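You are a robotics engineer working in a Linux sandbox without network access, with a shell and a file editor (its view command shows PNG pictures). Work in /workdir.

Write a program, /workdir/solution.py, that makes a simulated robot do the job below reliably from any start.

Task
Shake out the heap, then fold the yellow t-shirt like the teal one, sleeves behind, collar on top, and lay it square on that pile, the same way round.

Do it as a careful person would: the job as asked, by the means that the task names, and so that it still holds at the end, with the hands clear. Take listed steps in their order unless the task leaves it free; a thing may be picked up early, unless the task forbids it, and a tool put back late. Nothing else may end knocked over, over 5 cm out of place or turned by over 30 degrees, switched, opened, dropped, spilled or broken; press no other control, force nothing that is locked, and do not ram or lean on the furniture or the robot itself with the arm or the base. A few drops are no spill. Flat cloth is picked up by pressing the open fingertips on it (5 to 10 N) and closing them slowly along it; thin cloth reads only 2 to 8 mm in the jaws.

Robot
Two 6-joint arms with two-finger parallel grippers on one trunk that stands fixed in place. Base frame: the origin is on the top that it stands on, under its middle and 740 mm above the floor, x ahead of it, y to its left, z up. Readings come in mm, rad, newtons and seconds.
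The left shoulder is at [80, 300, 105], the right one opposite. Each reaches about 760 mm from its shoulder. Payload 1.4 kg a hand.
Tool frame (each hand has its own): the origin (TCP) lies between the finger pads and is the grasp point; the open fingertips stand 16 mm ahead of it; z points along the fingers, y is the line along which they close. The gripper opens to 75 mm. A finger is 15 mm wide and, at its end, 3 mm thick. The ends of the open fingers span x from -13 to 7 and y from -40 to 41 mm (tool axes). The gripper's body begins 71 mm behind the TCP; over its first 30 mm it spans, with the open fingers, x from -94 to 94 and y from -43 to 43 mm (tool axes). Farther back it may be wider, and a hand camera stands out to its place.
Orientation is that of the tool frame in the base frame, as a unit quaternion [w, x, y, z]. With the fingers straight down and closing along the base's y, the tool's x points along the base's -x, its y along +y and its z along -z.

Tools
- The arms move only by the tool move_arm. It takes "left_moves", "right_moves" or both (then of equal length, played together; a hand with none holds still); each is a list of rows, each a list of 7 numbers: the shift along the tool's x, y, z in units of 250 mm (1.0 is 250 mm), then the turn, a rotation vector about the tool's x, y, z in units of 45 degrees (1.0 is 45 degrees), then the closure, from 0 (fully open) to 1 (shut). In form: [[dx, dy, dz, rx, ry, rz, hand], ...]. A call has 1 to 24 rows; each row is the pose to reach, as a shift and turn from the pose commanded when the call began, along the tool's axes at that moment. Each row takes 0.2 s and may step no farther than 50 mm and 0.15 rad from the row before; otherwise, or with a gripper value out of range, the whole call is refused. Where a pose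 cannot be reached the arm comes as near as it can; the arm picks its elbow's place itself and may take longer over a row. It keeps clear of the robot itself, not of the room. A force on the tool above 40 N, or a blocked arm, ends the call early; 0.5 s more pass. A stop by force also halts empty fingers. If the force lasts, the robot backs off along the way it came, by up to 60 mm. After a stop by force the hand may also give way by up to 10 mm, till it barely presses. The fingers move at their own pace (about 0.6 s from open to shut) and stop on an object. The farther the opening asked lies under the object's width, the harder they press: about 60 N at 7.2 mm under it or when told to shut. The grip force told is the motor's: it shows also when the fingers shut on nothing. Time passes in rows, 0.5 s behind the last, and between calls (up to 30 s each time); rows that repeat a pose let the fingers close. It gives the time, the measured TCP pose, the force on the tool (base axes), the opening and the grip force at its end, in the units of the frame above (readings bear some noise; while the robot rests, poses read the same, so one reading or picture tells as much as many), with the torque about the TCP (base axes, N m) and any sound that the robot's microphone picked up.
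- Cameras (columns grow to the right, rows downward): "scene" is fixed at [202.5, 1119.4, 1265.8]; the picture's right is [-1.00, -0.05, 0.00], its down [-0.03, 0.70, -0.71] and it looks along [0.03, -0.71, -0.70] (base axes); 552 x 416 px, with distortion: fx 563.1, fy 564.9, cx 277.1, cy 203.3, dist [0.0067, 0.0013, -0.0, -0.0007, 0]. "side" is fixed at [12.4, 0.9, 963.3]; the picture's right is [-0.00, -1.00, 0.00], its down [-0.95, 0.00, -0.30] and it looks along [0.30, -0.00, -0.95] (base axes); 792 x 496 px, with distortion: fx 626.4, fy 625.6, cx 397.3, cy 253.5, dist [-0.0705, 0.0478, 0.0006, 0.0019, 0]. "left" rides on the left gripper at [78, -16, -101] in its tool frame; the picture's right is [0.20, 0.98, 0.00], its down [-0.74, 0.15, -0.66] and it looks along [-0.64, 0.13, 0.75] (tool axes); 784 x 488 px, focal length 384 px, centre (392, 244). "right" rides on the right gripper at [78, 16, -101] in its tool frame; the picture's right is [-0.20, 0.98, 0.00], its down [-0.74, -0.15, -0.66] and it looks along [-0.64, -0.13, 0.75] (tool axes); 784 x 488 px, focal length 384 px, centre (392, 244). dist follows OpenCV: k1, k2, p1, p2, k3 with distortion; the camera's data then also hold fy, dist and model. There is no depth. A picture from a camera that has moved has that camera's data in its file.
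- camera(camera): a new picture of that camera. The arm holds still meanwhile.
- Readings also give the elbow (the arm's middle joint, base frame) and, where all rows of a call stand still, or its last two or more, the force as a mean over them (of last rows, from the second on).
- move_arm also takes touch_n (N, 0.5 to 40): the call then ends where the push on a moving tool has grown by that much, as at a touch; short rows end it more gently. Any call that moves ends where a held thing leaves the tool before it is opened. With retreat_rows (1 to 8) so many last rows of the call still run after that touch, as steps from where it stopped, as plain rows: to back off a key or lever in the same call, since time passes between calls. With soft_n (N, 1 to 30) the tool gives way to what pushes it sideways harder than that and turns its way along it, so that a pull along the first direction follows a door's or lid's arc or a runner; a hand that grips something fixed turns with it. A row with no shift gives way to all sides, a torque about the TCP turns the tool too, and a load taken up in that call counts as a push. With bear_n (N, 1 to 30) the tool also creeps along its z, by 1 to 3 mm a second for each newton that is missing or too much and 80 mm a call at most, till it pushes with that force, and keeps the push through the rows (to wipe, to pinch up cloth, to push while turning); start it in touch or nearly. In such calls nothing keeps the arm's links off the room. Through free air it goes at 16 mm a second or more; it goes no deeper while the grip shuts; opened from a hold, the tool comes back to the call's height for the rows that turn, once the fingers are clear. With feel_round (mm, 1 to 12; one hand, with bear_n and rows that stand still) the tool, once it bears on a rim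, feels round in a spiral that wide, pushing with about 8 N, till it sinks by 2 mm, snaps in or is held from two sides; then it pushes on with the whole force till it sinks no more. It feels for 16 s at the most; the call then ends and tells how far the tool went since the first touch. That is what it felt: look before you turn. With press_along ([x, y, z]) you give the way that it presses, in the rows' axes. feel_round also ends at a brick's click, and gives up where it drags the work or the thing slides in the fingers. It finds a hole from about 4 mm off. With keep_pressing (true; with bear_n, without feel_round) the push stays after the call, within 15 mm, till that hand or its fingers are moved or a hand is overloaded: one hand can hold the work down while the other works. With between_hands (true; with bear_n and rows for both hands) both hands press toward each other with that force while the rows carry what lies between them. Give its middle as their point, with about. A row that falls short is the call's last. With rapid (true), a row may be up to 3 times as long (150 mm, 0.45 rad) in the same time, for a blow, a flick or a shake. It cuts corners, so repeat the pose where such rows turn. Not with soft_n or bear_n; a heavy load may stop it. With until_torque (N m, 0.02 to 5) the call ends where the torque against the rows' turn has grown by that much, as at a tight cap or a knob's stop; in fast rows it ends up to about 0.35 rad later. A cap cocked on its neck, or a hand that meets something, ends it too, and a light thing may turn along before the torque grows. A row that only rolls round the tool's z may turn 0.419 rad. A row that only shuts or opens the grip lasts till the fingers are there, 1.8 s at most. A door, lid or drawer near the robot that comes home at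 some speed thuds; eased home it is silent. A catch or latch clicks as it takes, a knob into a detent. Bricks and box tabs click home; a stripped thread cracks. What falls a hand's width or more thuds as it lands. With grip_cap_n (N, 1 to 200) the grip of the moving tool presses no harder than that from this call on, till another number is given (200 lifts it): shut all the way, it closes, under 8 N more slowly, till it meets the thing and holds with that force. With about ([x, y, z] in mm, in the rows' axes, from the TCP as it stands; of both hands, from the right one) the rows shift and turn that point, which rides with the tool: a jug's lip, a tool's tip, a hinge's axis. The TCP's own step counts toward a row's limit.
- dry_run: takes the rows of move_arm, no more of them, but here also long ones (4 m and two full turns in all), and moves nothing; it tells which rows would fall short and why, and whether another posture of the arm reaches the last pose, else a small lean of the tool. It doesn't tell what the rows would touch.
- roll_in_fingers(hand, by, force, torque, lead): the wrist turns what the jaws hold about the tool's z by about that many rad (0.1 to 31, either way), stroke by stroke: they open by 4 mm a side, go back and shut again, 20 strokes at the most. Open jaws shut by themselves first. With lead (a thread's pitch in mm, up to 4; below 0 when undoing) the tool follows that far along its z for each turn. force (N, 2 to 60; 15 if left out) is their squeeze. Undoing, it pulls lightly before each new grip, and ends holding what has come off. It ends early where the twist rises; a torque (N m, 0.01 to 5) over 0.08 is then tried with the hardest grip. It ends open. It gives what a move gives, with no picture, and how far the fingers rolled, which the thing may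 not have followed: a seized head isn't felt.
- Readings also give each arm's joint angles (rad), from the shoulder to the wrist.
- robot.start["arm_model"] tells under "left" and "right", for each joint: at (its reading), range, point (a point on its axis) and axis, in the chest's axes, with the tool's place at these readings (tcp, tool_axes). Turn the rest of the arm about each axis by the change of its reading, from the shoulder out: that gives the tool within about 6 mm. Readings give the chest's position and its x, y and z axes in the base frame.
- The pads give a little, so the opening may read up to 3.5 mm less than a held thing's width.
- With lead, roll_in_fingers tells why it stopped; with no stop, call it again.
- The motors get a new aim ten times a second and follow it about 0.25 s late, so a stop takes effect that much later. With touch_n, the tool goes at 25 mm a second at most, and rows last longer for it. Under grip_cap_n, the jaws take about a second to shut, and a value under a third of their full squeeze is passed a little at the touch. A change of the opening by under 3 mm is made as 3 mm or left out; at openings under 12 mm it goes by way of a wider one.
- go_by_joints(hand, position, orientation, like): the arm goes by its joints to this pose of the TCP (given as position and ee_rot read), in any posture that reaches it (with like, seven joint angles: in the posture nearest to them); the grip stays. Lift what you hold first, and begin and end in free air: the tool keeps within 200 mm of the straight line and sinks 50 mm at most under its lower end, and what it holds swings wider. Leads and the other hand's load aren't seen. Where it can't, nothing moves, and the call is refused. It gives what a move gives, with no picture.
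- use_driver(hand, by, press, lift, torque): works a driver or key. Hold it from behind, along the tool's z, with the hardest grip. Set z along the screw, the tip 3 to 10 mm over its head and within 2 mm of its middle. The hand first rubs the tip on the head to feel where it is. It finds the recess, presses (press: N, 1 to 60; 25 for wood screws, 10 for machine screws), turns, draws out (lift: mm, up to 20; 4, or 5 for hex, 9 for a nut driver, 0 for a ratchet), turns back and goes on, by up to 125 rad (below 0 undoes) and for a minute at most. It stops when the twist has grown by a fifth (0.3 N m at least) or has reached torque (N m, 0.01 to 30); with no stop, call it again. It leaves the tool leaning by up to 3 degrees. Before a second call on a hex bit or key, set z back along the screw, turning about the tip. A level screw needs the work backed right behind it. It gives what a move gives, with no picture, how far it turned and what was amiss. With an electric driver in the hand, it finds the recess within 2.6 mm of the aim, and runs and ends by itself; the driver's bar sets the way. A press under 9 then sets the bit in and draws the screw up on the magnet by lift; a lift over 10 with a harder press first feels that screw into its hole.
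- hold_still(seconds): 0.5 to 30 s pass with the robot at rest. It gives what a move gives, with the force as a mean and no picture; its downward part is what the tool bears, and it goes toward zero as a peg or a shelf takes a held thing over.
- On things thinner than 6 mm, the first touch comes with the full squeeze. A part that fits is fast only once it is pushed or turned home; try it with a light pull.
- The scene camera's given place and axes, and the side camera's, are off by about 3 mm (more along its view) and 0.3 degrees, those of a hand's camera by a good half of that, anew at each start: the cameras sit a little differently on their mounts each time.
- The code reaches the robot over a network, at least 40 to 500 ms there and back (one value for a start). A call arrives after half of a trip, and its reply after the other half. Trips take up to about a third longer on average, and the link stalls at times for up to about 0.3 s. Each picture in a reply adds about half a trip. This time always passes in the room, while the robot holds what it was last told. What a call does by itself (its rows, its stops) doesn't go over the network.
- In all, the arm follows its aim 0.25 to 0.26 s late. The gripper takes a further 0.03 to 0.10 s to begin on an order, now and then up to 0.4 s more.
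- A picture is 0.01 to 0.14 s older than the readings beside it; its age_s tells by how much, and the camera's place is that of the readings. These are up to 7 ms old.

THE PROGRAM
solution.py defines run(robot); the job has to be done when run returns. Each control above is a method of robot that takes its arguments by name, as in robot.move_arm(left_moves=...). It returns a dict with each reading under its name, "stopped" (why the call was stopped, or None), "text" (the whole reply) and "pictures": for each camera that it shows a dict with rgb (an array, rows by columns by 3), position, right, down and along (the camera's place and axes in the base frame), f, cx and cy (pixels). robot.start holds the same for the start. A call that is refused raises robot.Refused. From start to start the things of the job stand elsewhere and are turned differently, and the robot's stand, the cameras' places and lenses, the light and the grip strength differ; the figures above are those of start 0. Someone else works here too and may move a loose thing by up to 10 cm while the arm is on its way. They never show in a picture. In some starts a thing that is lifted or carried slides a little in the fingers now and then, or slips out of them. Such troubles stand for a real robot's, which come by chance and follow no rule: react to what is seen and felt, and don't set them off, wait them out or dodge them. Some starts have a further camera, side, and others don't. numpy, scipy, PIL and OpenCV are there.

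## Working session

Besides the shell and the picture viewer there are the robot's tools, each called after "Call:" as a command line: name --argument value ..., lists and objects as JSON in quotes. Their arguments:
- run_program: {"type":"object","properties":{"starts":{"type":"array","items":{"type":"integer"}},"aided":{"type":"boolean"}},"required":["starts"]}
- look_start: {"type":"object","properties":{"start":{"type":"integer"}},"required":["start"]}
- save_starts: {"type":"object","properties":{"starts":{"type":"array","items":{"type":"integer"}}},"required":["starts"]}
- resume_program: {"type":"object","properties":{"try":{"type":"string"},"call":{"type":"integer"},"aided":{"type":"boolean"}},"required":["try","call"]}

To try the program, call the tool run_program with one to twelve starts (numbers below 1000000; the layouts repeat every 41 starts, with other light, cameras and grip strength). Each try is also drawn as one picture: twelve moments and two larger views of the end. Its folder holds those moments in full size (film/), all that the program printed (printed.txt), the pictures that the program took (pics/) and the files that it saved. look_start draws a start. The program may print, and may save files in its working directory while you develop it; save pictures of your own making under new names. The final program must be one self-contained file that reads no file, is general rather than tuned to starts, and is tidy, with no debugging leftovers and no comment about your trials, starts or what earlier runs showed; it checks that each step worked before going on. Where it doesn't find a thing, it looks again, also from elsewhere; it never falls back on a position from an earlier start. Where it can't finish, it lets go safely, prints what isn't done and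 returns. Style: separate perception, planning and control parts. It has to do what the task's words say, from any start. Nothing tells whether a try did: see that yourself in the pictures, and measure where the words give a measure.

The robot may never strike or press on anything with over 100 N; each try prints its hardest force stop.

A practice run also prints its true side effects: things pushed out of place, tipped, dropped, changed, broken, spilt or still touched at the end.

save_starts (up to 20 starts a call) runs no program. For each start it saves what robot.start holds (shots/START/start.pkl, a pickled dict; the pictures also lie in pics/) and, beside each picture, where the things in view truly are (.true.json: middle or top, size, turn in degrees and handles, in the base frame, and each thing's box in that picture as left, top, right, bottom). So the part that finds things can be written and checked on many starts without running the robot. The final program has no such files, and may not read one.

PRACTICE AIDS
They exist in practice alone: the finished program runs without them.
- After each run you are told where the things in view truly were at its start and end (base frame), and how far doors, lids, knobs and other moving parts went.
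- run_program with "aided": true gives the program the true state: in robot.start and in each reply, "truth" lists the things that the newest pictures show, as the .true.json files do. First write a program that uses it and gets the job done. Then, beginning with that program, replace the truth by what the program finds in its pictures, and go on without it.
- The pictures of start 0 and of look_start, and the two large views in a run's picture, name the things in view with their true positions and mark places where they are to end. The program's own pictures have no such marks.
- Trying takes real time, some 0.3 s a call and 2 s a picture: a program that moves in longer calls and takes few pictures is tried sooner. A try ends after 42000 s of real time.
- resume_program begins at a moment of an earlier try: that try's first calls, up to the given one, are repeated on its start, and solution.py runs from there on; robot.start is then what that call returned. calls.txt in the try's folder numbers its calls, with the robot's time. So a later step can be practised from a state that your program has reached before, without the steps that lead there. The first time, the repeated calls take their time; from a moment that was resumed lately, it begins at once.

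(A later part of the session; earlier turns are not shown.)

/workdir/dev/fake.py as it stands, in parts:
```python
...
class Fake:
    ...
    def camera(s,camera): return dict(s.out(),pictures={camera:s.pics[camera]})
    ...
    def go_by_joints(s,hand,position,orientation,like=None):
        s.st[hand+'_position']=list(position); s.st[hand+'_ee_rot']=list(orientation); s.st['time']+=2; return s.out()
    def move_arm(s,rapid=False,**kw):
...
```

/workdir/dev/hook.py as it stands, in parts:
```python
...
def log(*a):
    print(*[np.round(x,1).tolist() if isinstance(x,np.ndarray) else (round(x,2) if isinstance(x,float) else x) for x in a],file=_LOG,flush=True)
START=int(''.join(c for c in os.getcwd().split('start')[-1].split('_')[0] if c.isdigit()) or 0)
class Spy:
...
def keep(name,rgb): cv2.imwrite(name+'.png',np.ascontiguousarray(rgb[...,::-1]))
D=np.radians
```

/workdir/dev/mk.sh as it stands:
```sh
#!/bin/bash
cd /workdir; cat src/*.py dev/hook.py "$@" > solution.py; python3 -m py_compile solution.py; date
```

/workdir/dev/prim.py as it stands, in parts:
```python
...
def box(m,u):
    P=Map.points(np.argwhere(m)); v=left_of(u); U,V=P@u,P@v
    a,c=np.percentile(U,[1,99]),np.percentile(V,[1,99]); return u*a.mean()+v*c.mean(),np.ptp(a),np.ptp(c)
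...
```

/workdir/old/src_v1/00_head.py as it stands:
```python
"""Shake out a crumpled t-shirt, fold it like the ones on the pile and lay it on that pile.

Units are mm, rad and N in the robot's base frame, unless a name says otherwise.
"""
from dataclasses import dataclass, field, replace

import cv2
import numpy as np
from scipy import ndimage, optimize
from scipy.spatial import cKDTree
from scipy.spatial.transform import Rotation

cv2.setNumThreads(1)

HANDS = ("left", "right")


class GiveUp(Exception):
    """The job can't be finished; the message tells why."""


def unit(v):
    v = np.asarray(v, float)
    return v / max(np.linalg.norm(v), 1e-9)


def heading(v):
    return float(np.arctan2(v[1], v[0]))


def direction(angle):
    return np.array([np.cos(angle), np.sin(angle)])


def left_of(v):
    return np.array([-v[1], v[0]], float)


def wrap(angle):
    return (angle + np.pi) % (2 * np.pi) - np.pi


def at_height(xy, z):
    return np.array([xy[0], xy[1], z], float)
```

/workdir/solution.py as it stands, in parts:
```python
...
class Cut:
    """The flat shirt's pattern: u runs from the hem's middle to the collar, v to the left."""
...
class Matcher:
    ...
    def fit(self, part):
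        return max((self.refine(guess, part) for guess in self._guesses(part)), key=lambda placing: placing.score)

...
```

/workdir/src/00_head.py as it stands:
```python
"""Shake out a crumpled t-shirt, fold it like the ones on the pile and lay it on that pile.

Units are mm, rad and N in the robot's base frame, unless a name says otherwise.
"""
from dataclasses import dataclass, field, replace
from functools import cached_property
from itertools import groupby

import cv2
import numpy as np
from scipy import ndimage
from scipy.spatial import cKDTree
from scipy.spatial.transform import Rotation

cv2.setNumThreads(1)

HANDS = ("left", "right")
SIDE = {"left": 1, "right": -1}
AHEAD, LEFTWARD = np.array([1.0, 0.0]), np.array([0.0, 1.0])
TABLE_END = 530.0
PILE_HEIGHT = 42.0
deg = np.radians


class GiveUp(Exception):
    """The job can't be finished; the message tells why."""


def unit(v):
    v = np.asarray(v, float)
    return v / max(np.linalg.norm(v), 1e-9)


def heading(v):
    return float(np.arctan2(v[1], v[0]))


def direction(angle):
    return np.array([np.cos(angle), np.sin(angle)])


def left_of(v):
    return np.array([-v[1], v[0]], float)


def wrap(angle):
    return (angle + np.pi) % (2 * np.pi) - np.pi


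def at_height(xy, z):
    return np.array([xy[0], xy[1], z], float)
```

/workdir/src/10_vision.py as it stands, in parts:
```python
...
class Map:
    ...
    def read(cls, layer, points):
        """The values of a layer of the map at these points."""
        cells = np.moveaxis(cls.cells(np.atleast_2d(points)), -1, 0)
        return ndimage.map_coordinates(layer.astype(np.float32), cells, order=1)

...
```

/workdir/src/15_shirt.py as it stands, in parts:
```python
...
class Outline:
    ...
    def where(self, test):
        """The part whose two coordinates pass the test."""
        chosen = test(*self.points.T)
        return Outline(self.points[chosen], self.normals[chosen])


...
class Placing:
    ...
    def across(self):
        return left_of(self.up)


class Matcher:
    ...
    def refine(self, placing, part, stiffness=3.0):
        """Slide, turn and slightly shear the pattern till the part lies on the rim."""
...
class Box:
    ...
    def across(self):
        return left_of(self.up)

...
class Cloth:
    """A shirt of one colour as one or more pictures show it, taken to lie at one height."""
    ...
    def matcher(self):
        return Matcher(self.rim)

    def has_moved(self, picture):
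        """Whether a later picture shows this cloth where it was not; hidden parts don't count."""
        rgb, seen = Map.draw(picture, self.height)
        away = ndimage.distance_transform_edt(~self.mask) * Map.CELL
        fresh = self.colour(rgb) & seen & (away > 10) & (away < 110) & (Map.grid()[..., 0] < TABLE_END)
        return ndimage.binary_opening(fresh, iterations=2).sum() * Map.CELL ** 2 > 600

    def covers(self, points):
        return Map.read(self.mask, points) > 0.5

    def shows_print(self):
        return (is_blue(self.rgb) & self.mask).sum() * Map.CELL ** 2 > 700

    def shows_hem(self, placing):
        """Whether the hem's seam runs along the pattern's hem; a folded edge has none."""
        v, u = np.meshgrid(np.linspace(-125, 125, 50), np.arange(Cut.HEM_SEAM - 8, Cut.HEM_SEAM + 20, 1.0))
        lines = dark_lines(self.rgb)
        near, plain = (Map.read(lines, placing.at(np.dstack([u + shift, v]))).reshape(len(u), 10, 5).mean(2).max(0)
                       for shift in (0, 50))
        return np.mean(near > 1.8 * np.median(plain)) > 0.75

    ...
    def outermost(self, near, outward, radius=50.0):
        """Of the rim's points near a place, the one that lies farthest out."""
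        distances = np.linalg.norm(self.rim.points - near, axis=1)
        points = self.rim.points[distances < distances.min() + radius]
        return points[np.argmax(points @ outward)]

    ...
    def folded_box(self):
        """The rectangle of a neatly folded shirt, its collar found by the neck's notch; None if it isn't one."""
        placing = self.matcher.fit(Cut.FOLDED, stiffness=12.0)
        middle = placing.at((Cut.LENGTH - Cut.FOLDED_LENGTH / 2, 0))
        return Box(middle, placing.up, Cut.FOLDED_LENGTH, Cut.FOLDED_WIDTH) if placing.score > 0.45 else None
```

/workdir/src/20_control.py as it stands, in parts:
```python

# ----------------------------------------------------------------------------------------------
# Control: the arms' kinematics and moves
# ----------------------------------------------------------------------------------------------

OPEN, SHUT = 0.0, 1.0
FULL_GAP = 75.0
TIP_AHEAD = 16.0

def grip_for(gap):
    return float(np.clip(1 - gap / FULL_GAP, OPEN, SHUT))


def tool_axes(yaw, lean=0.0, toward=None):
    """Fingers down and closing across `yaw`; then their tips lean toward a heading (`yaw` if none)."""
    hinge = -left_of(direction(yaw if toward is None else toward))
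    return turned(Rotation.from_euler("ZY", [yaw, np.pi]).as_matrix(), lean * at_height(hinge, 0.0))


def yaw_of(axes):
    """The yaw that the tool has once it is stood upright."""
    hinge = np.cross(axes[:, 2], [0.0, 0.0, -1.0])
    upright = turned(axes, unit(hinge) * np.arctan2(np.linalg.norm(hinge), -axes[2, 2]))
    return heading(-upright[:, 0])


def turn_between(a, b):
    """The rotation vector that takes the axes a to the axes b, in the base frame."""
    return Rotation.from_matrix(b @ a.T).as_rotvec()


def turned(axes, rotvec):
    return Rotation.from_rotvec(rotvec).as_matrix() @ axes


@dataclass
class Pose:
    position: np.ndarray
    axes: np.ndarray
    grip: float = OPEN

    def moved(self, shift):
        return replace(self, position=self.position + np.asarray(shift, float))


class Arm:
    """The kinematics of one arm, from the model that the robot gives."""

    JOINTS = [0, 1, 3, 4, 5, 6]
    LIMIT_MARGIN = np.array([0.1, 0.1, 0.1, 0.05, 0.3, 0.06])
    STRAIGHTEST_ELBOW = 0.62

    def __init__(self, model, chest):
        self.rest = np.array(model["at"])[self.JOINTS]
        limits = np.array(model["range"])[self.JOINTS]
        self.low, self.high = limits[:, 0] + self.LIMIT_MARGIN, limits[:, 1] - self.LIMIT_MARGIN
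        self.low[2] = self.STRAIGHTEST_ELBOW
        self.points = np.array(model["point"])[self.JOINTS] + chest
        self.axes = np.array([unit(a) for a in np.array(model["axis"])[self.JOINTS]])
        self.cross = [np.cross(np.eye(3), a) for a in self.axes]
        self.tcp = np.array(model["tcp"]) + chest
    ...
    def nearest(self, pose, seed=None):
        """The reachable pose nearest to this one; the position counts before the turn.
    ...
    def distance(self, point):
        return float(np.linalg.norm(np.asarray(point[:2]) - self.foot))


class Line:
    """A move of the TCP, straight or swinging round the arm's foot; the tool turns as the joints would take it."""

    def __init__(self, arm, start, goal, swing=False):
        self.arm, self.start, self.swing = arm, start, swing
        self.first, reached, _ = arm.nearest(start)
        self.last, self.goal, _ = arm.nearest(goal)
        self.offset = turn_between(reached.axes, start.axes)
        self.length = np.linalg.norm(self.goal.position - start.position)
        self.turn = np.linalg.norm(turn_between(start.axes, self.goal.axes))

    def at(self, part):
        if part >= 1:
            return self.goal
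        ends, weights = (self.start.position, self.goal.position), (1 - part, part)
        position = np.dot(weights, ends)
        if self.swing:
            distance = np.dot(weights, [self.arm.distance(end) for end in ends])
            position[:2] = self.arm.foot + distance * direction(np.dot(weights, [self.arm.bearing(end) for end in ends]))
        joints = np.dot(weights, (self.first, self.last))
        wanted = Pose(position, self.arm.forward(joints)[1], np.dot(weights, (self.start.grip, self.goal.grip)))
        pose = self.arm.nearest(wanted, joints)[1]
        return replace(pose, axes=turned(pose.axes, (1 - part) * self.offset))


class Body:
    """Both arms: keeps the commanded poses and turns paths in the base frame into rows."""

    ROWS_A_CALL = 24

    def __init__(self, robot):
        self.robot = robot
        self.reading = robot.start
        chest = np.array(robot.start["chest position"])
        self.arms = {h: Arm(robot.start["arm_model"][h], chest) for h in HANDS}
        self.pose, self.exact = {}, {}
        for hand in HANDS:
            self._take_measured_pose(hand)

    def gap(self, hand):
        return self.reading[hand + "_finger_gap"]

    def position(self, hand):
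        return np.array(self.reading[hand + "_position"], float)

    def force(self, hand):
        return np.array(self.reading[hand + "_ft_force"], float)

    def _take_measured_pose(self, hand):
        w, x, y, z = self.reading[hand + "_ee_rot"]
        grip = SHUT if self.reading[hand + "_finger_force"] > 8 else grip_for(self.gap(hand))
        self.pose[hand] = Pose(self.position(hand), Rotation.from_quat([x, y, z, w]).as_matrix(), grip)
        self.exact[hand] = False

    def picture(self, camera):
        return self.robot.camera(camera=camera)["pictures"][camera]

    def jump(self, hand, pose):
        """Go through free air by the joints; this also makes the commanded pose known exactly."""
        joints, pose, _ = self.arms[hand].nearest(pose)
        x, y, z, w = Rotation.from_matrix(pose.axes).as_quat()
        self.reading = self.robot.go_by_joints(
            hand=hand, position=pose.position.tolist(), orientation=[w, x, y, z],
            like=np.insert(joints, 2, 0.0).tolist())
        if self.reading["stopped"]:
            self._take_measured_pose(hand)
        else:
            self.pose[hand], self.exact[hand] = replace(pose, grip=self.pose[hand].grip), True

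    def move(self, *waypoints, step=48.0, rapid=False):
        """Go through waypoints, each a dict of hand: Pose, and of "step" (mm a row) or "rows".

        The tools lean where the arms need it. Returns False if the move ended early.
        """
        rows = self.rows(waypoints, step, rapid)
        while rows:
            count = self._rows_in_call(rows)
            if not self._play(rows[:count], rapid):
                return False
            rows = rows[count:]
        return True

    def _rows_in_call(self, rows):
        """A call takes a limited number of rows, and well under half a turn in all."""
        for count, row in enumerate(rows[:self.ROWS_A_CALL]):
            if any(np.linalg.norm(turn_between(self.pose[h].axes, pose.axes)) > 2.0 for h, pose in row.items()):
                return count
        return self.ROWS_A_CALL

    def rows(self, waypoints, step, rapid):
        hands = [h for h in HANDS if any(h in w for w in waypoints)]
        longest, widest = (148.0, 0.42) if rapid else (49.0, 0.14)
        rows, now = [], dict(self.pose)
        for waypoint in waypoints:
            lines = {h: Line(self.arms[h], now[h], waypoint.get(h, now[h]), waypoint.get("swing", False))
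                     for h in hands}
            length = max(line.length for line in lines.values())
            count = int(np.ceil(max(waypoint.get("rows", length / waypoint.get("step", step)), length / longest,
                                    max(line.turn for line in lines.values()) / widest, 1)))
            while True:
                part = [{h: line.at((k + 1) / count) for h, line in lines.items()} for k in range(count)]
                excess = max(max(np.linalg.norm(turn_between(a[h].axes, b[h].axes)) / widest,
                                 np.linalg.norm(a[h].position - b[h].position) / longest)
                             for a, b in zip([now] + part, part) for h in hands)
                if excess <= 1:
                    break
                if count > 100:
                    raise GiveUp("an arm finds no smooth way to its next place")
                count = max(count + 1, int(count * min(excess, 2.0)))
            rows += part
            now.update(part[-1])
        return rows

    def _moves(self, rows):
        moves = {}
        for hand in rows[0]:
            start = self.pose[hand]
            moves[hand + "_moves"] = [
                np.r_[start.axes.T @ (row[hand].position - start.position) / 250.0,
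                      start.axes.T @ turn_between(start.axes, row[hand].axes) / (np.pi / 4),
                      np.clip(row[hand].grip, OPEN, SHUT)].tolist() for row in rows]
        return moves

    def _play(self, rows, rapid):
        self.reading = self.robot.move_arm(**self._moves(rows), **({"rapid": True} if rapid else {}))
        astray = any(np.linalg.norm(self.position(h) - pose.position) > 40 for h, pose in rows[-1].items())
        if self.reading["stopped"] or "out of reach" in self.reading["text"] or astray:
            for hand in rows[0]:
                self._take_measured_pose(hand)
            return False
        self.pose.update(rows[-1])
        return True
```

```bash
cd /workdir && python3 - <<'EOF'
s=open('src/20_control.py').read()
head=s[:s.index('class Body:')]
head=head.replace("# Control: the arms' kinematics and moves","# Planning: the arms' kinematics")
head=head.replace('''class Arm:
''','''@dataclass
class Waypoint:
    """Poses for one hand or both, and how to get there: in rows of `step` mm, or in so many rows."""

    poses: dict
    step: float = 48.0
    rows: int = 0
    swing: bool = False
    rapid: bool = False


class Arm:
''')
head=head.replace('''    STRAIGHTEST_ELBOW = 0.62
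''','''    STRAIGHTEST_ELBOW = 0.62
    WIDEST_ROLL = deg(112)
''')
head=head.replace('''        return float(np.linalg.norm(np.asarray(point[:2]) - self.foot))
''','''        return float(np.linalg.norm(np.asarray(point[:2]) - self.foot))

    def reaches(self, pose):
        shift, turn = self.nearest(pose)[2]
        return shift < 1.5 and turn < 0.02

    def stance(self, position, yaw, grip=SHUT):
        """The most upright pose there: the tool leans outward when far or high, inward near the arm's foot."""
        bearing = self.bearing(position)
        yaw = bearing + np.clip(yaw - bearing, -self.WIDEST_ROLL, self.WIDEST_ROLL)
        least = -28.0 * np.clip((175.0 - self.distance(position)) / 70.0, 0.0, 1.0)
        for lean in np.arange(least, 101.0, 5.0):
            pose = Pose(np.array(position, float), tool_axes(yaw, deg(lean), bearing), grip)
            if self.reaches(pose):
                break
        return pose

    def grasp(self, point, line, later=(), floor=0.0):
        """The best way to pinch at a point with the jaws' faces along the heading `line`, or None.

        Both fingertips stay level. `later` holds the (place, turn) pairs that the hand has to get to afterwards.
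        """
        bearing, options = self.bearing(point), []
        for ideal in (bearing + wrap(line - bearing), bearing + wrap(line + np.pi - bearing)):
            twist = max([0.0] + [abs(ideal + turn - self.bearing(place)) - self.WIDEST_ROLL for place, turn in later])
            for skew, lean in product(deg(np.arange(-60, 61, 7.5)), deg([0, 10, 20, 28, 35])):
                roll = ideal + skew - bearing
                camera_on_foot = self.distance(point) < 175 and abs(roll) < deg(45)
                if abs(roll) <= self.WIDEST_ROLL and not camera_on_foot:
                    cost = abs(skew) + 0.5 * lean + 0.1 * abs(roll) + 0.7 * twist
                    options.append((cost, ideal + skew, lean * np.sign(np.cos(roll)), ideal))
        for _, yaw, lean, ideal in sorted(options)[:90]:
            pose = Pose(at_height(point, floor), tool_axes(yaw, lean))
            if all(self.reaches(pose.moved([0, 0, z])) for z in (10, 50)):
                return Grasp(pose, yaw, ideal)
        return None
''')
head=head.replace('''@dataclass
class Waypoint:''','''@dataclass
class Grasp:
    """A pose on the surface under the cloth, its yaw, and the yaw that would have suited the cloth best."""

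    pose: Pose
    yaw: float
    ideal_yaw: float


@dataclass
class Waypoint:''')
line=head[head.index('class Line:'):]
head=head[:head.index('class Line:')]
open('src/20_arms.py','w').write('\n\n'+head.strip()+'\n')
body='''

# ----------------------------------------------------------------------------------------------
# Control: moves
# ----------------------------------------------------------------------------------------------

'''+line+'''class Body:
    """Both arms: keeps the commanded poses and turns paths in the base frame into rows."""

    ROWS_A_CALL = 24

    def __init__(self, robot):
        self.robot = robot
        self.reading = robot.start
        chest = np.array(robot.start["chest position"])
        self.arms = {hand: Arm(robot.start["arm_model"][hand], chest) for hand in HANDS}
        self.pose, self.exact = {}, {}
        for hand in HANDS:
            self._take_measured_pose(hand)

    def gap(self, hand):
        return self.reading[hand + "_finger_gap"]

    def position(self, hand):
        return np.array(self.reading[hand + "_position"], float)

    def squeezes(self, hand):
        return self.reading[hand + "_finger_force"] > 8

    def holds(self, hand):
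        return self.squeezes(hand) and self.gap(hand) > 0.6

    def picture(self, camera):
        return self.robot.camera(camera=camera)["pictures"][camera]

    def _take_measured_pose(self, hand):
        w, x, y, z = self.reading[hand + "_ee_rot"]
        grip = SHUT if self.squeezes(hand) else grip_for(self.gap(hand))
        self.pose[hand] = Pose(self.position(hand), Rotation.from_quat([x, y, z, w]).as_matrix(), grip)
        self.exact[hand] = False

    def jump(self, hand, pose):
        """Go through free air by the joints; this also makes the commanded pose known exactly."""
        joints, pose, _ = self.arms[hand].nearest(pose)
        x, y, z, w = Rotation.from_matrix(pose.axes).as_quat()
        self.reading = self.robot.go_by_joints(
            hand=hand, position=pose.position.tolist(), orientation=[w, x, y, z],
            like=np.insert(joints, 2, 0.0).tolist())
        if self.reading["stopped"]:
            self._take_measured_pose(hand)
        else:
            self.pose[hand], self.exact[hand] = replace(pose, grip=self.pose[hand].grip), True

    def move(self, waypoints):
        """Go through the waypoints. Returns False if the move ended early."""
        for rapid, group in groupby(waypoints, key=lambda waypoint: waypoint.rapid):
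            rows = self._rows(list(group), rapid)
            while rows:
                count = self._rows_in_call(rows)
                if not self._play(rows[:count], rapid):
                    return False
                rows = rows[count:]
        return True

    def _rows(self, waypoints, rapid):
        hands = [hand for hand in HANDS if any(hand in waypoint.poses for waypoint in waypoints)]
        longest, widest = (148.0, 0.42) if rapid else (49.0, 0.14)
        rows, now = [], dict(self.pose)
        for waypoint in waypoints:
            lines = {h: Line(self.arms[h], now[h], waypoint.poses.get(h, now[h]), waypoint.swing) for h in hands}
            length = max(line.length for line in lines.values())
            count = int(np.ceil(max(waypoint.rows or length / waypoint.step, length / longest,
                                    max(line.turn for line in lines.values()) / widest, 1)))
            while True:
                part = [{h: line.at((k + 1) / count) for h, line in lines.items()} for k in range(count)]
                excess = max(max(np.linalg.norm(turn_between(a[h].axes, b[h].axes)) / widest,
                                 np.linalg.norm(a[h].position - b[h].position) / longest)
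                             for a, b in zip([now] + part, part) for h in hands)
                if excess <= 1:
                    break
                if count > 100:
                    raise GiveUp("an arm finds no smooth way to its next place")
                count = max(count + 1, int(count * min(excess, 2.0)))
            rows += part
            now.update(part[-1])
        return rows

    def _rows_in_call(self, rows):
        """A call takes a limited number of rows, and well under half a turn in all."""
        for count, row in enumerate(rows[:self.ROWS_A_CALL]):
            if any(np.linalg.norm(turn_between(self.pose[h].axes, pose.axes)) > 2.0 for h, pose in row.items()):
                return count
        return self.ROWS_A_CALL

    def _moves(self, rows):
        moves = {}
        for hand in rows[0]:
            start = self.pose[hand]
            moves[hand + "_moves"] = [
                np.r_[start.axes.T @ (row[hand].position - start.position) / 250.0,
                      start.axes.T @ turn_between(start.axes, row[hand].axes) / (np.pi / 4),
                      np.clip(row[hand].grip, OPEN, SHUT)].tolist() for row in rows]
        return moves

    def _play(self, rows, rapid):
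        self.reading = self.robot.move_arm(**self._moves(rows), **({"rapid": True} if rapid else {}))
        astray = any(np.linalg.norm(self.position(h) - pose.position) > 40 for h, pose in rows[-1].items())
        if self.reading["stopped"] or "out of reach" in self.reading["text"] or astray:
            for hand in rows[0]:
                self._take_measured_pose(hand)
            return False
        self.pose.update(rows[-1])
        return True


# ----------------------------------------------------------------------------------------------
# Control: handling cloth
# ----------------------------------------------------------------------------------------------

class Hands:
    """Carries out plans: goes there, pinches, follows the path and lets go."""

    def __init__(self, body):
        self.body = body

    def _resting(self, hand):
        pose = Pose(np.array([190.0, SIDE[hand] * 540.0, 230.0]), tool_axes(SIDE[hand] * deg(62), deg(30)))
        return replace(pose, grip=self.body.pose[hand].grip)

    def park(self):
        """Take both arms out of the view onto the middle of the table."""
        poses = {hand: self._resting(hand) for hand in HANDS}
        self.body.move([Waypoint(poses, swing=True)])
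        for hand in HANDS:
            if not self.body.exact[hand]:
                self.body.jump(hand, poses[hand])

    def uncover_pile(self):
        """Swing the left arm over the middle of the table, out of the view onto the pile."""
        pose = Pose(np.array([215.0, -110.0, 200.0]), tool_axes(deg(-69), deg(35)), self.body.pose["left"].grip)
        self.body.move([Waypoint({"left": pose, "right": self._resting("right")}, swing=True)])

    def hover(self, plan):
        """Bring the open hands above their grasps."""
        grip = grip_for(plan.bite)
        way = [replace(w, poses={h: replace(pose, grip=grip) for h, pose in w.poses.items()}) for w in plan.approach]
        above = {h: replace(grasp.pose.moved([0, 0, plan.hover]), grip=grip) for h, grasp in plan.grasps.items()}
        return self.body.move(way + [Waypoint(above, swing=not way)])

    def pinch(self, plan, deeper=0.0):
        """Press the open fingertips on the cloth, close them slowly and lift a little."""
        def at(height, closed, rows=1):
            grip = grip_for(plan.bite * (1 - closed))
            return Waypoint({h: replace(grasp.pose.moved([0, 0, pressed[h] + height]), grip=grip)
                             for h, grasp in plan.grasps.items()}, rows=rows)

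        pressed = {h: 14.0 - 0.028 * self.body.arms[h].distance(grasp.pose.position) - deeper
                   for h, grasp in plan.grasps.items()}
        way = [at(32, 0, 2), at(0, 0, 2), at(-2, 0.3), at(0, 0.6), at(-2, 1), at(0, 1), at(3, 1), at(6, 1), at(24, 1)]
        return self.body.move(way) and all(self.body.holds(hand) for hand in plan.grasps)

    def follow(self, plan, path):
        """Go along a path; if the cloth is lost on the way, take what is still held back to where it lay."""
        if self.body.move(path) and all(self.body.holds(hand) for hand in plan.grasps):
            return True
        if any(self.body.holds(hand) for hand in plan.grasps):
            self.body.move([Waypoint({h: replace(grasp.pose.moved([0, 0, 45]), grip=SHUT)
                                      for h, grasp in plan.grasps.items()}, swing=True)])
        return False

    def let_go(self, away):
        """Open a little and draw the fingers off the cloth, each hand by its shift; then open and rise."""
        def at(part, height, rows, extra=0.0):
            return Waypoint({h: replace(start[h].moved(at_height(part * np.asarray(shift), height)),
                                        grip=grip_for(gaps[h] + extra)) for h, shift in away.items()}, rows=rows)

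        start, gaps = dict(self.body.pose), {h: self.body.gap(h) + 13.0 for h in away}
        if not self.body.move([at(0.1, 0, 1), at(0.2, 0, 1), at(1, 4, 3), at(1, 30, 1, 8), at(1, 75, 1, 16)]):
            self.rise(away)

    def rise(self, hands):
        """Open and go straight up."""
        for height in (4.0, 70.0):
            self.body.move([Waypoint({h: replace(self.body.pose[h].moved([0, 0, height]), grip=grip_for(45.0))
                                      for h in hands}, rows=3)])
'''
open('src/40_control.py','w').write(body)
import os; os.remove('src/20_control.py')
h=open('src/00_head.py').read().replace('import groupby','import groupby, product'); open('src/00_head.py','w').write(h)
EOF
cat > src/30_plans.py <<'EOF'


# ----------------------------------------------------------------------------------------------
# Planning: what the hands do with the cloth
# ----------------------------------------------------------------------------------------------

@dataclass
class Plan:
    """Pinch with jaws that open by `bite`, follow the path, and draw off by the shifts in `away`."""

    name: str
    grasps: dict
    path: list
    away: dict
    bite: float = 44.0
    hover: float = 120.0
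    approach: list = field(default_factory=list)
    retreat: list = field(default_factory=list)


def arc(start, end, part, end_height, rise):
    """A point on the bow along which an edge is folded over."""
    angle, way = np.pi * part, np.subtract(end, start)
    height = 26.0 + part * (end_height - 26.0) + rise * np.linalg.norm(way) / 2 * np.sin(angle)
    return at_height(start + way * (1 - np.cos(angle)) / 2, height)


class Spreading:
    """Plans that take the shirt from any state toward lying flat, face down, its collar away from the robot."""

    HEM_PLACE = np.array([130.0, 0.0])
    SLEEVE_STYLE = 0

    def __init__(self, arms):
        self.arms = arms

    def drag(self, cloth, corner):
        """Lift the shirt by one corner so that it drops open, and draw it out toward the left."""
        inward = cloth.inward(corner)
        point, line = corner + 12.0 * inward, heading(inward) + np.pi / 2
        hand = "right" if point[1] < 40 else "left"
        start, end = {"right": ((450.0, -340.0), (320.0, 120.0)), "left": ((330.0, -250.0), (320.0, 120.0))}[hand]
        arm, turn = self.arms[hand], wrap(-2 * line) / 2
        grasp = arm.grasp(point, line, [(end, turn)])
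        if grasp is None:
            return None

        def at(place, height, part):
            place = at_height(place, height)
            return Waypoint({hand: arm.stance(place, grasp.yaw + part * (grasp.ideal_yaw + turn - grasp.yaw))})

        along = np.subtract(end, start)
        path = [at((point + start) / 2, 250, 0), at(start, 490, 0.2), at(start + 0.12 * along, 380, 0.3),
                at(start + 0.7 * along, 90, 0.8), at(end, 28, 1)]
        return Plan("drag", {hand: grasp}, path, {hand: 28.0 * unit(along)}, bite=38.0)

    def by_ends(self, cloth, ends):
        """Shake the shirt by two ends, such as the sleeves."""
        left, right = sorted(ends, key=lambda point: -point[1])
        width = min(np.linalg.norm(left - right) - 38.0, 435.0)
        inward = {"left": cloth.inward(left), "right": cloth.inward(right)}
        return self._hang("ends", {"left": left, "right": right}, inward, width, 350.0, (188.0, -45.0), shake=True)

    def by_hem(self, cloth, placing):
        """Hang the shirt by the corners of its hem."""
        corners, inward = {}, {}
        for hand, side in zip(HANDS, sorted((1, -1), key=lambda side: -side * placing.across[1])):
            inward[hand] = unit(placing.up - side * placing.across)
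            corners[hand] = cloth.outermost(placing.at(Cut.HEM_CORNER, side), -inward[hand], 30.0)
        return self._hang("hem", corners, inward, 296.0, Cut.LENGTH, self.HEM_PLACE + [20.0, 0.0], shake=False)

    def _hang(self, name, corners, inward, width, length, end, shake):
        """Lift the shirt taut between the hands, take it out over the table's edge and draw it back to `end`."""
        points = {hand: corners[hand] + 14.0 * inward[hand] for hand in HANDS}
        between = points["left"] - points["right"]
        if unit(between)[1] < 0.4:
            return None
        turns_over = (inward["left"] + inward["right"]) @ left_of(between) > 0
        grasps, yaws = {}, {}
        for hand, side in SIDE.items():
            slant = wrap(2 * (heading(inward[hand]) + np.pi / 2 - heading(between))) / 2
            if shake and self.SLEEVE_STYLE == 2:
                slant = 0.0
            line, y = heading(between) + slant, end[1] + side * width / 2
            turns = np.pi / 2 - line + np.array([0.0, -slant if turns_over else slant])
            if shake and self.SLEEVE_STYLE == 1:
                turns = np.pi / 2 - line + np.array([slant, slant])
            grasps[hand] = self.arms[hand].grasp(points[hand], line, [((450.0, y), turns[0]), ((end[0], y), turns[1])])
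            if grasps[hand] is None:
                return None
            yaws[hand] = grasps[hand].ideal_yaw + turns

        def at(x, z, part=0.0, apart=width, level=False, **pace):
            poses = {}
            for hand, side in SIDE.items():
                arm, place = self.arms[hand], np.array([x, end[1] + side * apart / 2, z])
                poses[hand] = arm.stance(place, np.dot((1 - part, part), yaws[hand]), least_lean=88.0 * level)
            return Waypoint(poses, **pace)

        top, first_x = length + 35.0, np.clip((points["left"][0] + points["right"][0]) / 2 - 80.0, 300.0, 400.0)
        path = [at(first_x, 260, apart=min(width, np.linalg.norm(between)) - 10), at(420, top, level=True)]
        if shake:
            path += [at(420 + x, top + z, level=True, rows=1, rapid=True)
                     for x, z in ((50, -60), (-50, 20), (50, -60), (-50, 20), (0, 0))]
        beyond = TABLE_END + 45.0
        path += [at(beyond, top - 30), at(beyond, 170), at(480, 80, 0.3), at(300, 45, 0.7), at(end[0], 26, 1)]
        away = {hand: (-8.0, side * 24.0) if shake else (-20.0, side * 16.0) for hand, side in SIDE.items()}
        return Plan(name, grasps, path, away, bite=42.0)


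class Folding:
    """Plans that fold the flat shirt, which lies face down with its collar away, and put it on the pile."""

    FOLD_LINE = 90.0
    HEM_SHORT = 26.0
    PACKET_PLACE = np.array([325.0, 30.0])
    TAB = 40.0

    def __init__(self, arms):
        self.arms = arms

    def side(self, cloth, placing, side):
        """Fold one side in: its own arm takes it at the shoulder, the other one reaches over to the hem."""
        far, near = HANDS[::side]
        outward, up = side * placing.across, heading(placing.up)
        diagonal = unit(outward - placing.up)
        starts = {near: cloth.outermost(placing.at(Cut.HEM_CORNER, side), diagonal, 30.0) - 15.0 * diagonal,
                  far: self._shoulder_point(cloth, placing, side)}
        middles = {near: placing.at((10.0, 0.0)), far: placing.at((380.0, 0.0))}
        offsets = {near: Cut.HALF_WIDTH - 14.0, far: (starts[far] - middles[far]) @ outward}
        ends = {h: starts[h] + outward * (2 * self.FOLD_LINE - offsets[h] - (starts[h] - middles[h]) @ outward)
                for h in HANDS}
        grasp = self.arms[far].grasp(starts[far], up - side * deg(35), [(ends[far], side * deg(65))])
        if grasp is None:
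            return None

        def near_pose(position, part):
            yaw = up + side * deg(45 - 60 * part)
            return Pose(position, tool_axes(yaw, deg(25), up + side * deg(60 + 20 * part)), SHUT)

        path = [Waypoint({near: near_pose(arc(starts[near], ends[near], part, 30.0, 0.9), part),
                          far: self.arms[far].stance(arc(starts[far], ends[far], part, 36.0, 0.85),
                                                     grasp.yaw + part * side * deg(65))})
                for part in np.linspace(0.1, 1.0, 10)]
        grasps = {far: grasp, near: Grasp(near_pose(at_height(starts[near], 0.0), 0.0), 0.0, 0.0)}
        waiting = Pose(np.array([200.0, -side * 50.0, 130.0]), tool_axes(side * deg(45), deg(25)), grip_for(40.0))
        clear = self.arms[far].stance(at_height(starts[far] + 30.0 * outward, 130.0), up, grip_for(40.0))
        aside = [Waypoint({near: waiting, far: clear}, swing=True)]
        return Plan("side", grasps, path, {h: -30.0 * outward for h in HANDS}, 40.0, 80.0, aside, aside)

    @staticmethod
    def _shoulder_point(cloth, placing, side):
        """A point at the top edge, as far out as the sleeve lies spread."""
        shoulder, cuff = placing.at(Cut.SHOULDER, side), placing.at(Cut.CUFF_TOP, side)
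        along = unit(cuff - shoulder)
        inward = -side * left_of(along) * -1.0
        inward = inward if inward @ placing.up < 0 else -inward
        reach = next((d for d in (50.0, 35.0, 20.0) if cloth.covers(shoulder + (d + 10) * along + 14 * inward)[0]), 0.0)
        probe = shoulder + reach * along + np.arange(-15.0, 30.0)[:, None] * inward
        return probe[np.argmax(cloth.covers(probe))] + 13.0 * inward

    def _side_by_side(self, hand, position, up, grip=SHUT):
        """A pose for hands that work close together: the wrists lean apart, and back as far as the reach asks."""
        axes = tool_axes(heading(up) - SIDE[hand] * deg(100), deg(30), heading(up) - SIDE[hand] * np.pi / 2)
        for lean in np.arange(0.0, 60.0, 5.0):
            pose = Pose(position, turned(axes, -deg(lean) * at_height(left_of(up), 0.0)), grip)
            if self.arms[hand].reaches(pose):
                break
        return pose

    def half(self, cloth, strip):
        """Fold the hem up to the shoulders, holding both flaps."""
        starts, ends, grasps = {}, {}, {}
        for hand, side in SIDE.items():
            probe = strip.at(-strip.length / 2, side * 62.0) + np.arange(-30.0, 40.0)[:, None] * strip.up
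            starts[hand] = probe[np.argmax(cloth.covers(probe))] + 12.0 * strip.up
            ends[hand] = strip.at(strip.length / 2 - self.HEM_SHORT - 8.0, side * 62.0)
            grasps[hand] = Grasp(self._side_by_side(hand, at_height(starts[hand], 0.0), strip.up), 0.0, 0.0)
        path = [Waypoint({h: self._side_by_side(h, arc(starts[h], ends[h], part, 42.0, 0.62), strip.up) for h in HANDS})
                for part in np.linspace(0.0, 1.0, 15)[1:]]
        above = [Waypoint({h: self._side_by_side(h, at_height(strip.at(x, SIDE[h] * 110.0), 130.0), strip.up, 0.5)
                           for h in HANDS}, swing=True) for x in (-strip.length / 2 + 60.0, strip.length / 2 - 80.0)]
        return Plan("half", grasps, path, {h: 22.0 * strip.up for h in HANDS}, 42.0, 80.0, above[:1], above[1:])

    def slide(self, packet):
        """Waypoints that press on the folded shirt and slide it to where the left hand can take its collar end."""
        def at(box, across, height, **pace):
            return Waypoint({h: self._side_by_side(h, at_height(box.at(50.0 - box.length / 2, side * across), height),
                                                   box.up) for h, side in SIDE.items()}, **pace)

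        goal = replace(packet, middle=self.PACKET_PLACE, up=direction(deg(-6)))
        return [at(packet, 100, 120, swing=True), at(packet, 62, 50), at(packet, 62, 16, rows=2),
                at(goal, 62, 16, step=25.0), at(goal, 62, 60), at(goal, 100, 120)]

    def lift(self, packet, floor=0.0):
        """Take the folded shirt by its collar end and lift it till it hangs clear of the pile's height."""
        arm, length = self.arms["left"], packet.length - self.TAB
        line = heading(packet.up) + np.pi / 2
        grasp = arm.grasp(packet.at(packet.length / 2 - 22.0), line, [((150.0, 500.0), deg(90) - line % np.pi)], floor)
        if grasp is None:
            return None
        foot, tip = packet.at(-packet.length / 2), floor + TIP_AHEAD + 10.0
        places = [at_height(foot + length * np.cos(angle) * packet.up, tip + length * np.sin(angle))
                  for angle in deg([20, 45, 70])] + [at_height(foot + 50.0 * packet.up, self._clear_height(packet))]
        path = [Waypoint({"left": arm.stance(place, grasp.yaw)}, step=30.0) for place in places]
        return Plan("lift", {"left": grasp}, path, {"left": (0.0, 0.0)}, bite=60.0)

    def _clear_height(self, packet):
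        return PILE_HEIGHT + packet.length - self.TAB + TIP_AHEAD + 50.0

    def lay(self, lift, packet, pile):
        """Waypoints that set the hanging fold on the pile's closed end and lay the shirt down, collar on top."""
        arm, length = self.arms["left"], packet.length - self.TAB
        yaw = lift.grasps["left"].yaw + wrap(2 * (heading(pile.up) - heading(packet.up))) / 2
        foot, tip = pile.at(-packet.length / 2), PILE_HEIGHT + TIP_AHEAD

        def at(along, height, **pace):
            return Waypoint({"left": arm.stance(at_height(foot + along * pile.up, height), yaw)}, **pace)

        clear = self._clear_height(packet)
        return [at(0, clear, step=32.0, swing=True), at(0, clear, rows=3), at(4, tip + length + 8, step=16.0),
                at(0.25 * length, tip + 0.92 * length, step=18.0), at(0.72 * length, tip + 0.48 * length, step=22.0),
                at(length, tip + 22, step=16.0)]
EOF
cat > src/50_job.py <<'EOF'


# ----------------------------------------------------------------------------------------------
# The job
# ----------------------------------------------------------------------------------------------

class Job:
    """Looks, chooses the next plan, has it carried out and checks what came of it."""

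    ATTEMPTS, SPREADING_STEPS = 3, 14

    def __init__(self, robot):
        self.body = Body(robot)
        self.hands = Hands(self.body)
        self.spreading, self.folding = Spreading(self.body.arms), Folding(self.body.arms)
        self.camera = "side" if "side" in robot.start["pictures"] else "scene"
        self.left_to_do = "the yellow t-shirt is not shaken out"

    def do(self):
        for _ in range(self.ATTEMPTS):
            packet = self.fold(*self.spread())
            if packet is not None and self.stack(packet):
                return
        raise GiveUp("the attempts are used up")

    def look(self, height=4.0):
        self.hands.park()
        cloth = Cloth([self.body.picture(self.camera)], is_yellow, height)
        if not cloth.found:
            raise GiveUp("the yellow t-shirt is nowhere in view")
        return cloth

    def look_at_pile(self, colour, height):
        self.hands.uncover_pile()
        return Cloth([self.body.picture(self.camera)], colour, height)

    def take(self, plan, cloth):
        """Pinch as planned, unless the cloth has been moved meanwhile."""
        if not self.hands.hover(plan) or cloth.has_moved(self.body.picture(self.camera)):
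            return False
        if self.hands.pinch(plan):
            return True
        self.hands.rise(plan.grasps)
        return False

    def perform(self, plan, cloth):
        if plan is None:
            return False
        done = self.take(plan, cloth)
        if done:
            done = self.hands.follow(plan, plan.path)
            self.hands.let_go(plan.away)
        self.body.move(plan.retreat)
        return done

    def spread(self):
        """Shake the shirt out till it lies ready for folding; gives the cloth and where its pattern lies."""
        history = []
        for _ in range(self.SPREADING_STEPS):
            cloth = self.look()
            placing = cloth.matcher.fit(Cut.BODY)
            if self.lies_ready(cloth, placing):
                return cloth, placing
            plan = next((plan for plan in self.spreading_plans(cloth, placing, history) if plan is not None), None)
            if plan is None:
                raise GiveUp("the shirt lies out of reach")
            self.perform(plan, cloth)
            history.append(plan.name)
        raise GiveUp("the shirt doesn't come to lie flat")

    @staticmethod
    def lies_ready(cloth, placing):
        offset = placing.origin - Spreading.HEM_PLACE
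        return (placing.score > 0.85 and not cloth.shows_print() and abs(heading(placing.up)) < deg(10)
                and -20 < offset[0] < 25 and abs(offset[1]) < 28)

    def spreading_plans(self, cloth, body, history):
        """The plans that may bring the shirt on, the most promising first."""
        hem, top = cloth.matcher.fit(Cut.HEM), cloth.matcher.fit(Cut.TOP)
        known = body if body.score > 0.85 else top if top.score > 0.72 else None
        sleeves = []
        if known is not None:
            for side in (-1, 1) if cloth.shows_print() else (1, -1):
                outward = unit(known.at(Cut.CUFF_TOP, side) - known.at((380.0, 0.0)))
                sleeves.append(cloth.outermost(known.at((320.0, 235.0), side), outward))
            if sleeves[0][1] < sleeves[1][1] - 100:
                yield self.spreading.drag(cloth, sleeves[0])
        if hem.score > 0.85 and cloth.shows_hem(hem) and history[-3:].count("hem") < 3:
            yield self.spreading.by_hem(cloth, hem)
        if history[-3:].count("ends") < 3:
            ends = sleeves or cloth.ends()
            if np.linalg.norm(ends[0] - ends[1]) > 370:
                yield self.spreading.by_ends(cloth, ends)
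        corners = cloth.corners()
        for corner in np.roll(corners, -(history[-1:] == ["drag"]), axis=0):
            yield self.spreading.drag(cloth, corner)

    def fold(self, cloth, placing):
        """Fold both sides in and the hem up; gives the folded shirt's box, or None if it isn't neat."""
        self.left_to_do = "the yellow t-shirt is not folded"
        for side in (1, -1):
            if not self.perform(self.folding.side(cloth, placing, side), cloth):
                return None
            cloth = self.look()
            placing = cloth.matcher.refine(placing, Cut.BODY.where(lambda u, v: side * v < 70))
        if not self.perform(self.folding.half(cloth, cloth.box(placing.up)), cloth):
            return None
        packet = self.look(12.0).box(placing.up)
        self.body.move(self.folding.slide(packet))
        return packet

    def stack(self, packet):
        self.left_to_do = "the yellow t-shirt is folded but not on the pile"
        cloth = self.look(12.0)
        packet = cloth.box(packet.up)
        pile = self.look_at_pile(is_teal, PILE_HEIGHT - 6.0).folded_box()
        if pile is None:
            raise GiveUp("the pile is nowhere in view")
        plan = self.folding.lift(packet)
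        if not self.take(plan, cloth):
            return False
        done = self.hands.follow(plan, plan.path) and self.hands.follow(plan, self.folding.lay(plan, packet, pile))
        self.hands.let_go({"left": 28.0 * pile.up})
        laid = self.look_at_pile(is_yellow, PILE_HEIGHT + 12.0).box(pile.up)
        return done and np.abs(laid.offsets(pile)).max() < 22


def run(robot):
    job = Job(robot)
    try:
        job.do()
        print("The yellow t-shirt lies folded on the pile.")
    except (GiveUp, robot.Refused) as reason:
        print(f"Not done: {job.left_to_do} ({reason}).")
EOF
python3 - <<'EOF'
s=open('/workdir/src/20_arms.py').read()
s=s.replace("def stance(self, position, yaw, grip=SHUT):","def stance(self, position, yaw, grip=SHUT, least_lean=0.0):")
s=s.replace("least = -28.0 * np.clip(","least = least_lean - 28.0 * np.clip(")
open('/workdir/src/20_arms.py','w').write(s)
s=open('/workdir/src/30_plans.py').read()
s=s.replace("""        inward = -side * left_of(along) * -1.0
        inward = inward if inward @ placing.up < 0 else -inward
""","""        inward = side * left_of(along)
""")
open('/workdir/src/30_plans.py','w').write(s)
h=open('/workdir/dev/hook.py').read()
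h=h[:h.index('D=np.radians')]+'''D=np.radians
def _wrap(cls,name,after):
    f=getattr(cls,name)
    def g(self,*a,**k):
        out=f(self,*a,**k); after(self,out,*a); return out
    setattr(cls,name,g)
def _box(b): return None if b is None else f"mid {np.round(b.middle).tolist()} up {np.degrees(heading(b.up)):.0f} L {b.length:.0f} W {b.width:.0f} over {b.overhang:.0f}"
_names={id(Cut.BODY):'BODY',id(Cut.HEM):'HEM',id(Cut.TOP):'TOP',id(Cut.FOLDED):'FOLDED'}
_wrap(Matcher,'fit',lambda s,p,part,*a: log('fit',_names.get(id(part)),p.score,p.origin,round(np.degrees(heading(p.up)))))
_wrap(Cloth,'box',lambda s,b,*a: log('box',_box(b)))
_wrap(Cloth,'folded_box',lambda s,b,*a: log('pile',_box(b)))
_wrap(Cloth,'has_moved',lambda s,m,*a: m and log('MOVED'))
_wrap(Hands,'hover',lambda s,ok,p: log('PLAN',p.name,ok,{h:(np.round(g.pose.position[:2]).tolist(),round(np.degrees(yaw_of(g.pose.axes))),round(np.degrees(np.arccos(-g.pose.axes[2,2])))) for h,g in p.grasps.items()}))
_wrap(Hands,'pinch',lambda s,ok,p,*a: log('pinch',ok,[s.body.gap(h) for h in p.grasps]))
_wrap(Hands,'follow',lambda s,ok,p,*a: log('follow',ok,[s.body.gap(h) for h in p.grasps]))
_look=Job.look
def _logged_look(self,*a):
    c=_look(self,*a); log('LOOK'); return c
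Job.look=_logged_look
_run=run
def run(robot):
    try: _run(Spy(robot))
    except Exception: log(traceback.format_exc()); raise
'''
open('/workdir/dev/hook.py','w').write(h)
EOF
cat > dev/v1.py <<'EOF'
Job.ATTEMPTS=1; Job.SPREADING_STEPS=7
_S=[1,8,24,26,13,15,23,36,2,17,35,25]
Spreading.SLEEVE_STYLE=(_S.index(START) if START in _S else 0)%3
EOF
dev/mk.sh dev/v1.py; for a in "8" "8 009 4" "8 009 12" "8 009 27" "26 009 27" "8 017 13"; do echo "== $a"; python3 dev/fake.py $a 2>&1 | cut -c1-170 | grep -v "cam side" | awk 'NR<=14'; done
```

```text
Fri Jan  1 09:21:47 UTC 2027
== 8
Not done: the yellow t-shirt is not shaken out (the shirt doesn't come to lie flat).
#1 t=2.5 real 0 move_arm n=9 | l [190, 540, 230] gap 75.0 F [0, 1, 0] | r [190, -540, 230] gap 75.0 F [0, 0, -1]  
#2 t=4.5 real 0 go_by_joints n=0 | l [190, 540, 230] gap 75.0 F [0, 1, 0]  
#3 t=6.5 real 0 go_by_joints n=0 | r [190, -540, 230] gap 75.0 F [0, 0, -1]  
LOOK
fit BODY 0.2 [252.2, -249.6] 43
fit HEM 0.39 [252.2, -249.6] 43
fit TOP 0.3 [618.7, -36.1] -164
#5 t=8.8 real 0 move_arm n=8 | r [384, -331, 120] gap 38.0 F [0, 0, -1]  
PLAN drag True {'right': ([384.0, -331.0], -6, 0)}
#7 t=11.7 real 0 move_arm n=11 | r [384, -331, 29] gap 4 F [0, 0, -1]  
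pinch False [4]
#8 t=13.0 real 0 move_arm n=3 | r [384, -331, 33] gap 45.0 F [0, 0, -1]  
#9 t=14.3 real 0 move_arm n=3 | r [384, -331, 103] gap 45.0 F [0, 0, -1]  
== 8 009 4
Not done: the yellow t-shirt is not shaken out (the shirt doesn't come to lie flat).
#1 t=2.5 real 0 move_arm n=9 | l [190, 540, 230] gap 75.0 F [0, 1, 0] | r [190, -540, 230] gap 75.0 F [0, 0, -1]  
#2 t=4.5 real 0 go_by_joints n=0 | l [190, 540, 230] gap 75.0 F [0, 1, 0]  
#3 t=6.5 real 0 go_by_joints n=0 | r [190, -540, 230] gap 75.0 F [0, 0, -1]  
LOOK
fit BODY 0.2 [476.0, -260.4] 132
fit HEM 0.38 [227.4, -280.9] -10
fit TOP 0.31 [623.8, -39.9] -165
#5 t=9.0 real 0 move_arm n=9 | r [386, -332, 120] gap 38.0 F [0, 0, -1]  
PLAN drag True {'right': ([386.0, -332.0], -1, 0)}
#7 t=11.9 real 0 move_arm n=11 | r [386, -332, 29] gap 4 F [0, 0, -1]  
pinch False [4]
#8 t=13.2 real 0 move_arm n=3 | r [386, -332, 33] gap 45.0 F [0, 0, -1]  
#9 t=14.5 real 0 move_arm n=3 | r [386, -332, 103] gap 45.0 F [0, 0, -1]  
== 8 009 12
Not done: the yellow t-shirt is not shaken out (the shirt doesn't come to lie flat).
#1 t=2.5 real 0 move_arm n=9 | l [190, 540, 230] gap 75.0 F [0, 1, 0] | r [190, -540, 230] gap 75.0 F [0, 0, -1]  
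#2 t=4.5 real 0 go_by_joints n=0 | l [190, 540, 230] gap 75.0 F [0, 1, 0]  
#3 t=6.5 real 0 go_by_joints n=0 | r [190, -540, 230] gap 75.0 F [0, 0, -1]  
LOOK
fit BODY 0.31 [184.9, 42.2] -61
fit HEM 0.53 [258.5, -149.6] 25
fit TOP 0.82 [0.3, -147.0] 5
#5 t=8.6 real 0 move_arm n=7 | r [326, -329, 120] gap 38.0 F [0, 0, -1]  
PLAN drag True {'right': ([326.0, -329.0], -18, 0)}
#7 t=11.5 real 0 move_arm n=11 | r [326, -329, 30] gap 4 F [0, 0, -1]  
pinch False [4]
#8 t=12.8 real 0 move_arm n=3 | r [326, -329, 34] gap 45.0 F [0, 0, -1]  
#9 t=14.1 real 0 move_arm n=3 | r [326, -329, 104] gap 45.0 F [0, 0, -1]  
== 8 009 27
/workdir/solution.py:1176: RuntimeWarning: invalid value encountered in arccos
  _wrap(Hands,'hover',lambda s,ok,p: log('PLAN',p.name,ok,{h:(np.round(g.pose.position[:2]).tolist(),round(np.degrees(yaw_of(g.pose.axes))),round(np.degrees(np.arccos(-g.
Traceback (most recent call last):
  File "/workdir/dev/fake.py", line 38, in <module>
    solution.run(Fake(n,*sys.argv[2:])); print(open('log.txt').read() if os.path.exists('log.txt') else '')
    ~~~~~~~~~~~~^^^^^^^^^^^^^^^^^^^^^^^
  File "/workdir/solution.py", line 1185, in run
    try: _run(Spy(robot))
         ~~~~^^^^^^^^^^^^
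  File "/workdir/solution.py", line 1131, in run
    job.do()
    ~~~~~~^^
  File "/workdir/solution.py", line 1021, in do
    packet = self.fold(*self.spread())
== 26 009 27
Not done: the yellow t-shirt is not shaken out (the shirt doesn't come to lie flat).
#1 t=2.5 real 0 move_arm n=9 | l [190, 540, 230] gap 75.0 F [0, 0, -1] | r [190, -540, 230] gap 75.0 F [0, 1, 0]  
#2 t=4.5 real 0 go_by_joints n=0 | l [190, 540, 230] gap 75.0 F [0, 0, -1]  
#3 t=6.5 real 0 go_by_joints n=0 | r [190, -540, 230] gap 75.0 F [0, 1, 0]  
LOOK
fit BODY 0.45 [67.3, 57.7] -37
fit HEM 0.57 [302.6, -261.9] 110
fit TOP 0.88 [57.1, 105.4] -42
#5 t=8.8 real 0 move_arm n=8 | r [158, -296, 120] gap 38.0 F [0, 1, 0]  
PLAN drag True {'right': ([158.0, -296.0], -48, 0)}
#7 t=11.7 real 0 move_arm n=11 | r [158, -296, 35] gap 4 F [0, 1, 0]  
pinch False [4]
#8 t=13.0 real 0 move_arm n=3 | r [158, -296, 39] gap 45.0 F [0, 1, 0]  
#9 t=14.3 real 0 move_arm n=3 | r [158, -296, 109] gap 45.0 F [0, 1, 0]  
== 8 017 13
Not done: the yellow t-shirt is not shaken out (the shirt doesn't come to lie flat).
#1 t=2.5 real 0 move_arm n=9 | l [190, 540, 230] gap 75.0 F [0, 1, 0] | r [190, -540, 230] gap 75.0 F [0, 0, -1]  
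#2 t=4.5 real 0 go_by_joints n=0 | l [190, 540, 230] gap 75.0 F [0, 1, 0]  
#3 t=6.5 real 0 go_by_joints n=0 | r [190, -540, 230] gap 75.0 F [0, 0, -1]  
LOOK
fit BODY 1.0 [110.8, -16.2] 3
fit HEM 1.0 [110.8, -14.5] 2
fit TOP 0.55 [120.9, -11.4] 5
#5 t=9.6 real 0 move_arm n=12 | r [444, -188, 120] gap 38.0 F [0, 0, -1]  
PLAN drag True {'right': ([444.0, -188.0], -5, 0)}
#7 t=12.5 real 0 move_arm n=11 | r [444, -188, 27] gap 4 F [0, 0, -1]  
pinch False [4]
#8 t=13.8 real 0 move_arm n=3 | r [444, -188, 31] gap 45.0 F [0, 0, -1]  
#9 t=15.1 real 0 move_arm n=3 | r [444, -188, 101] gap 45.0 F [0, 0, -1]  
```

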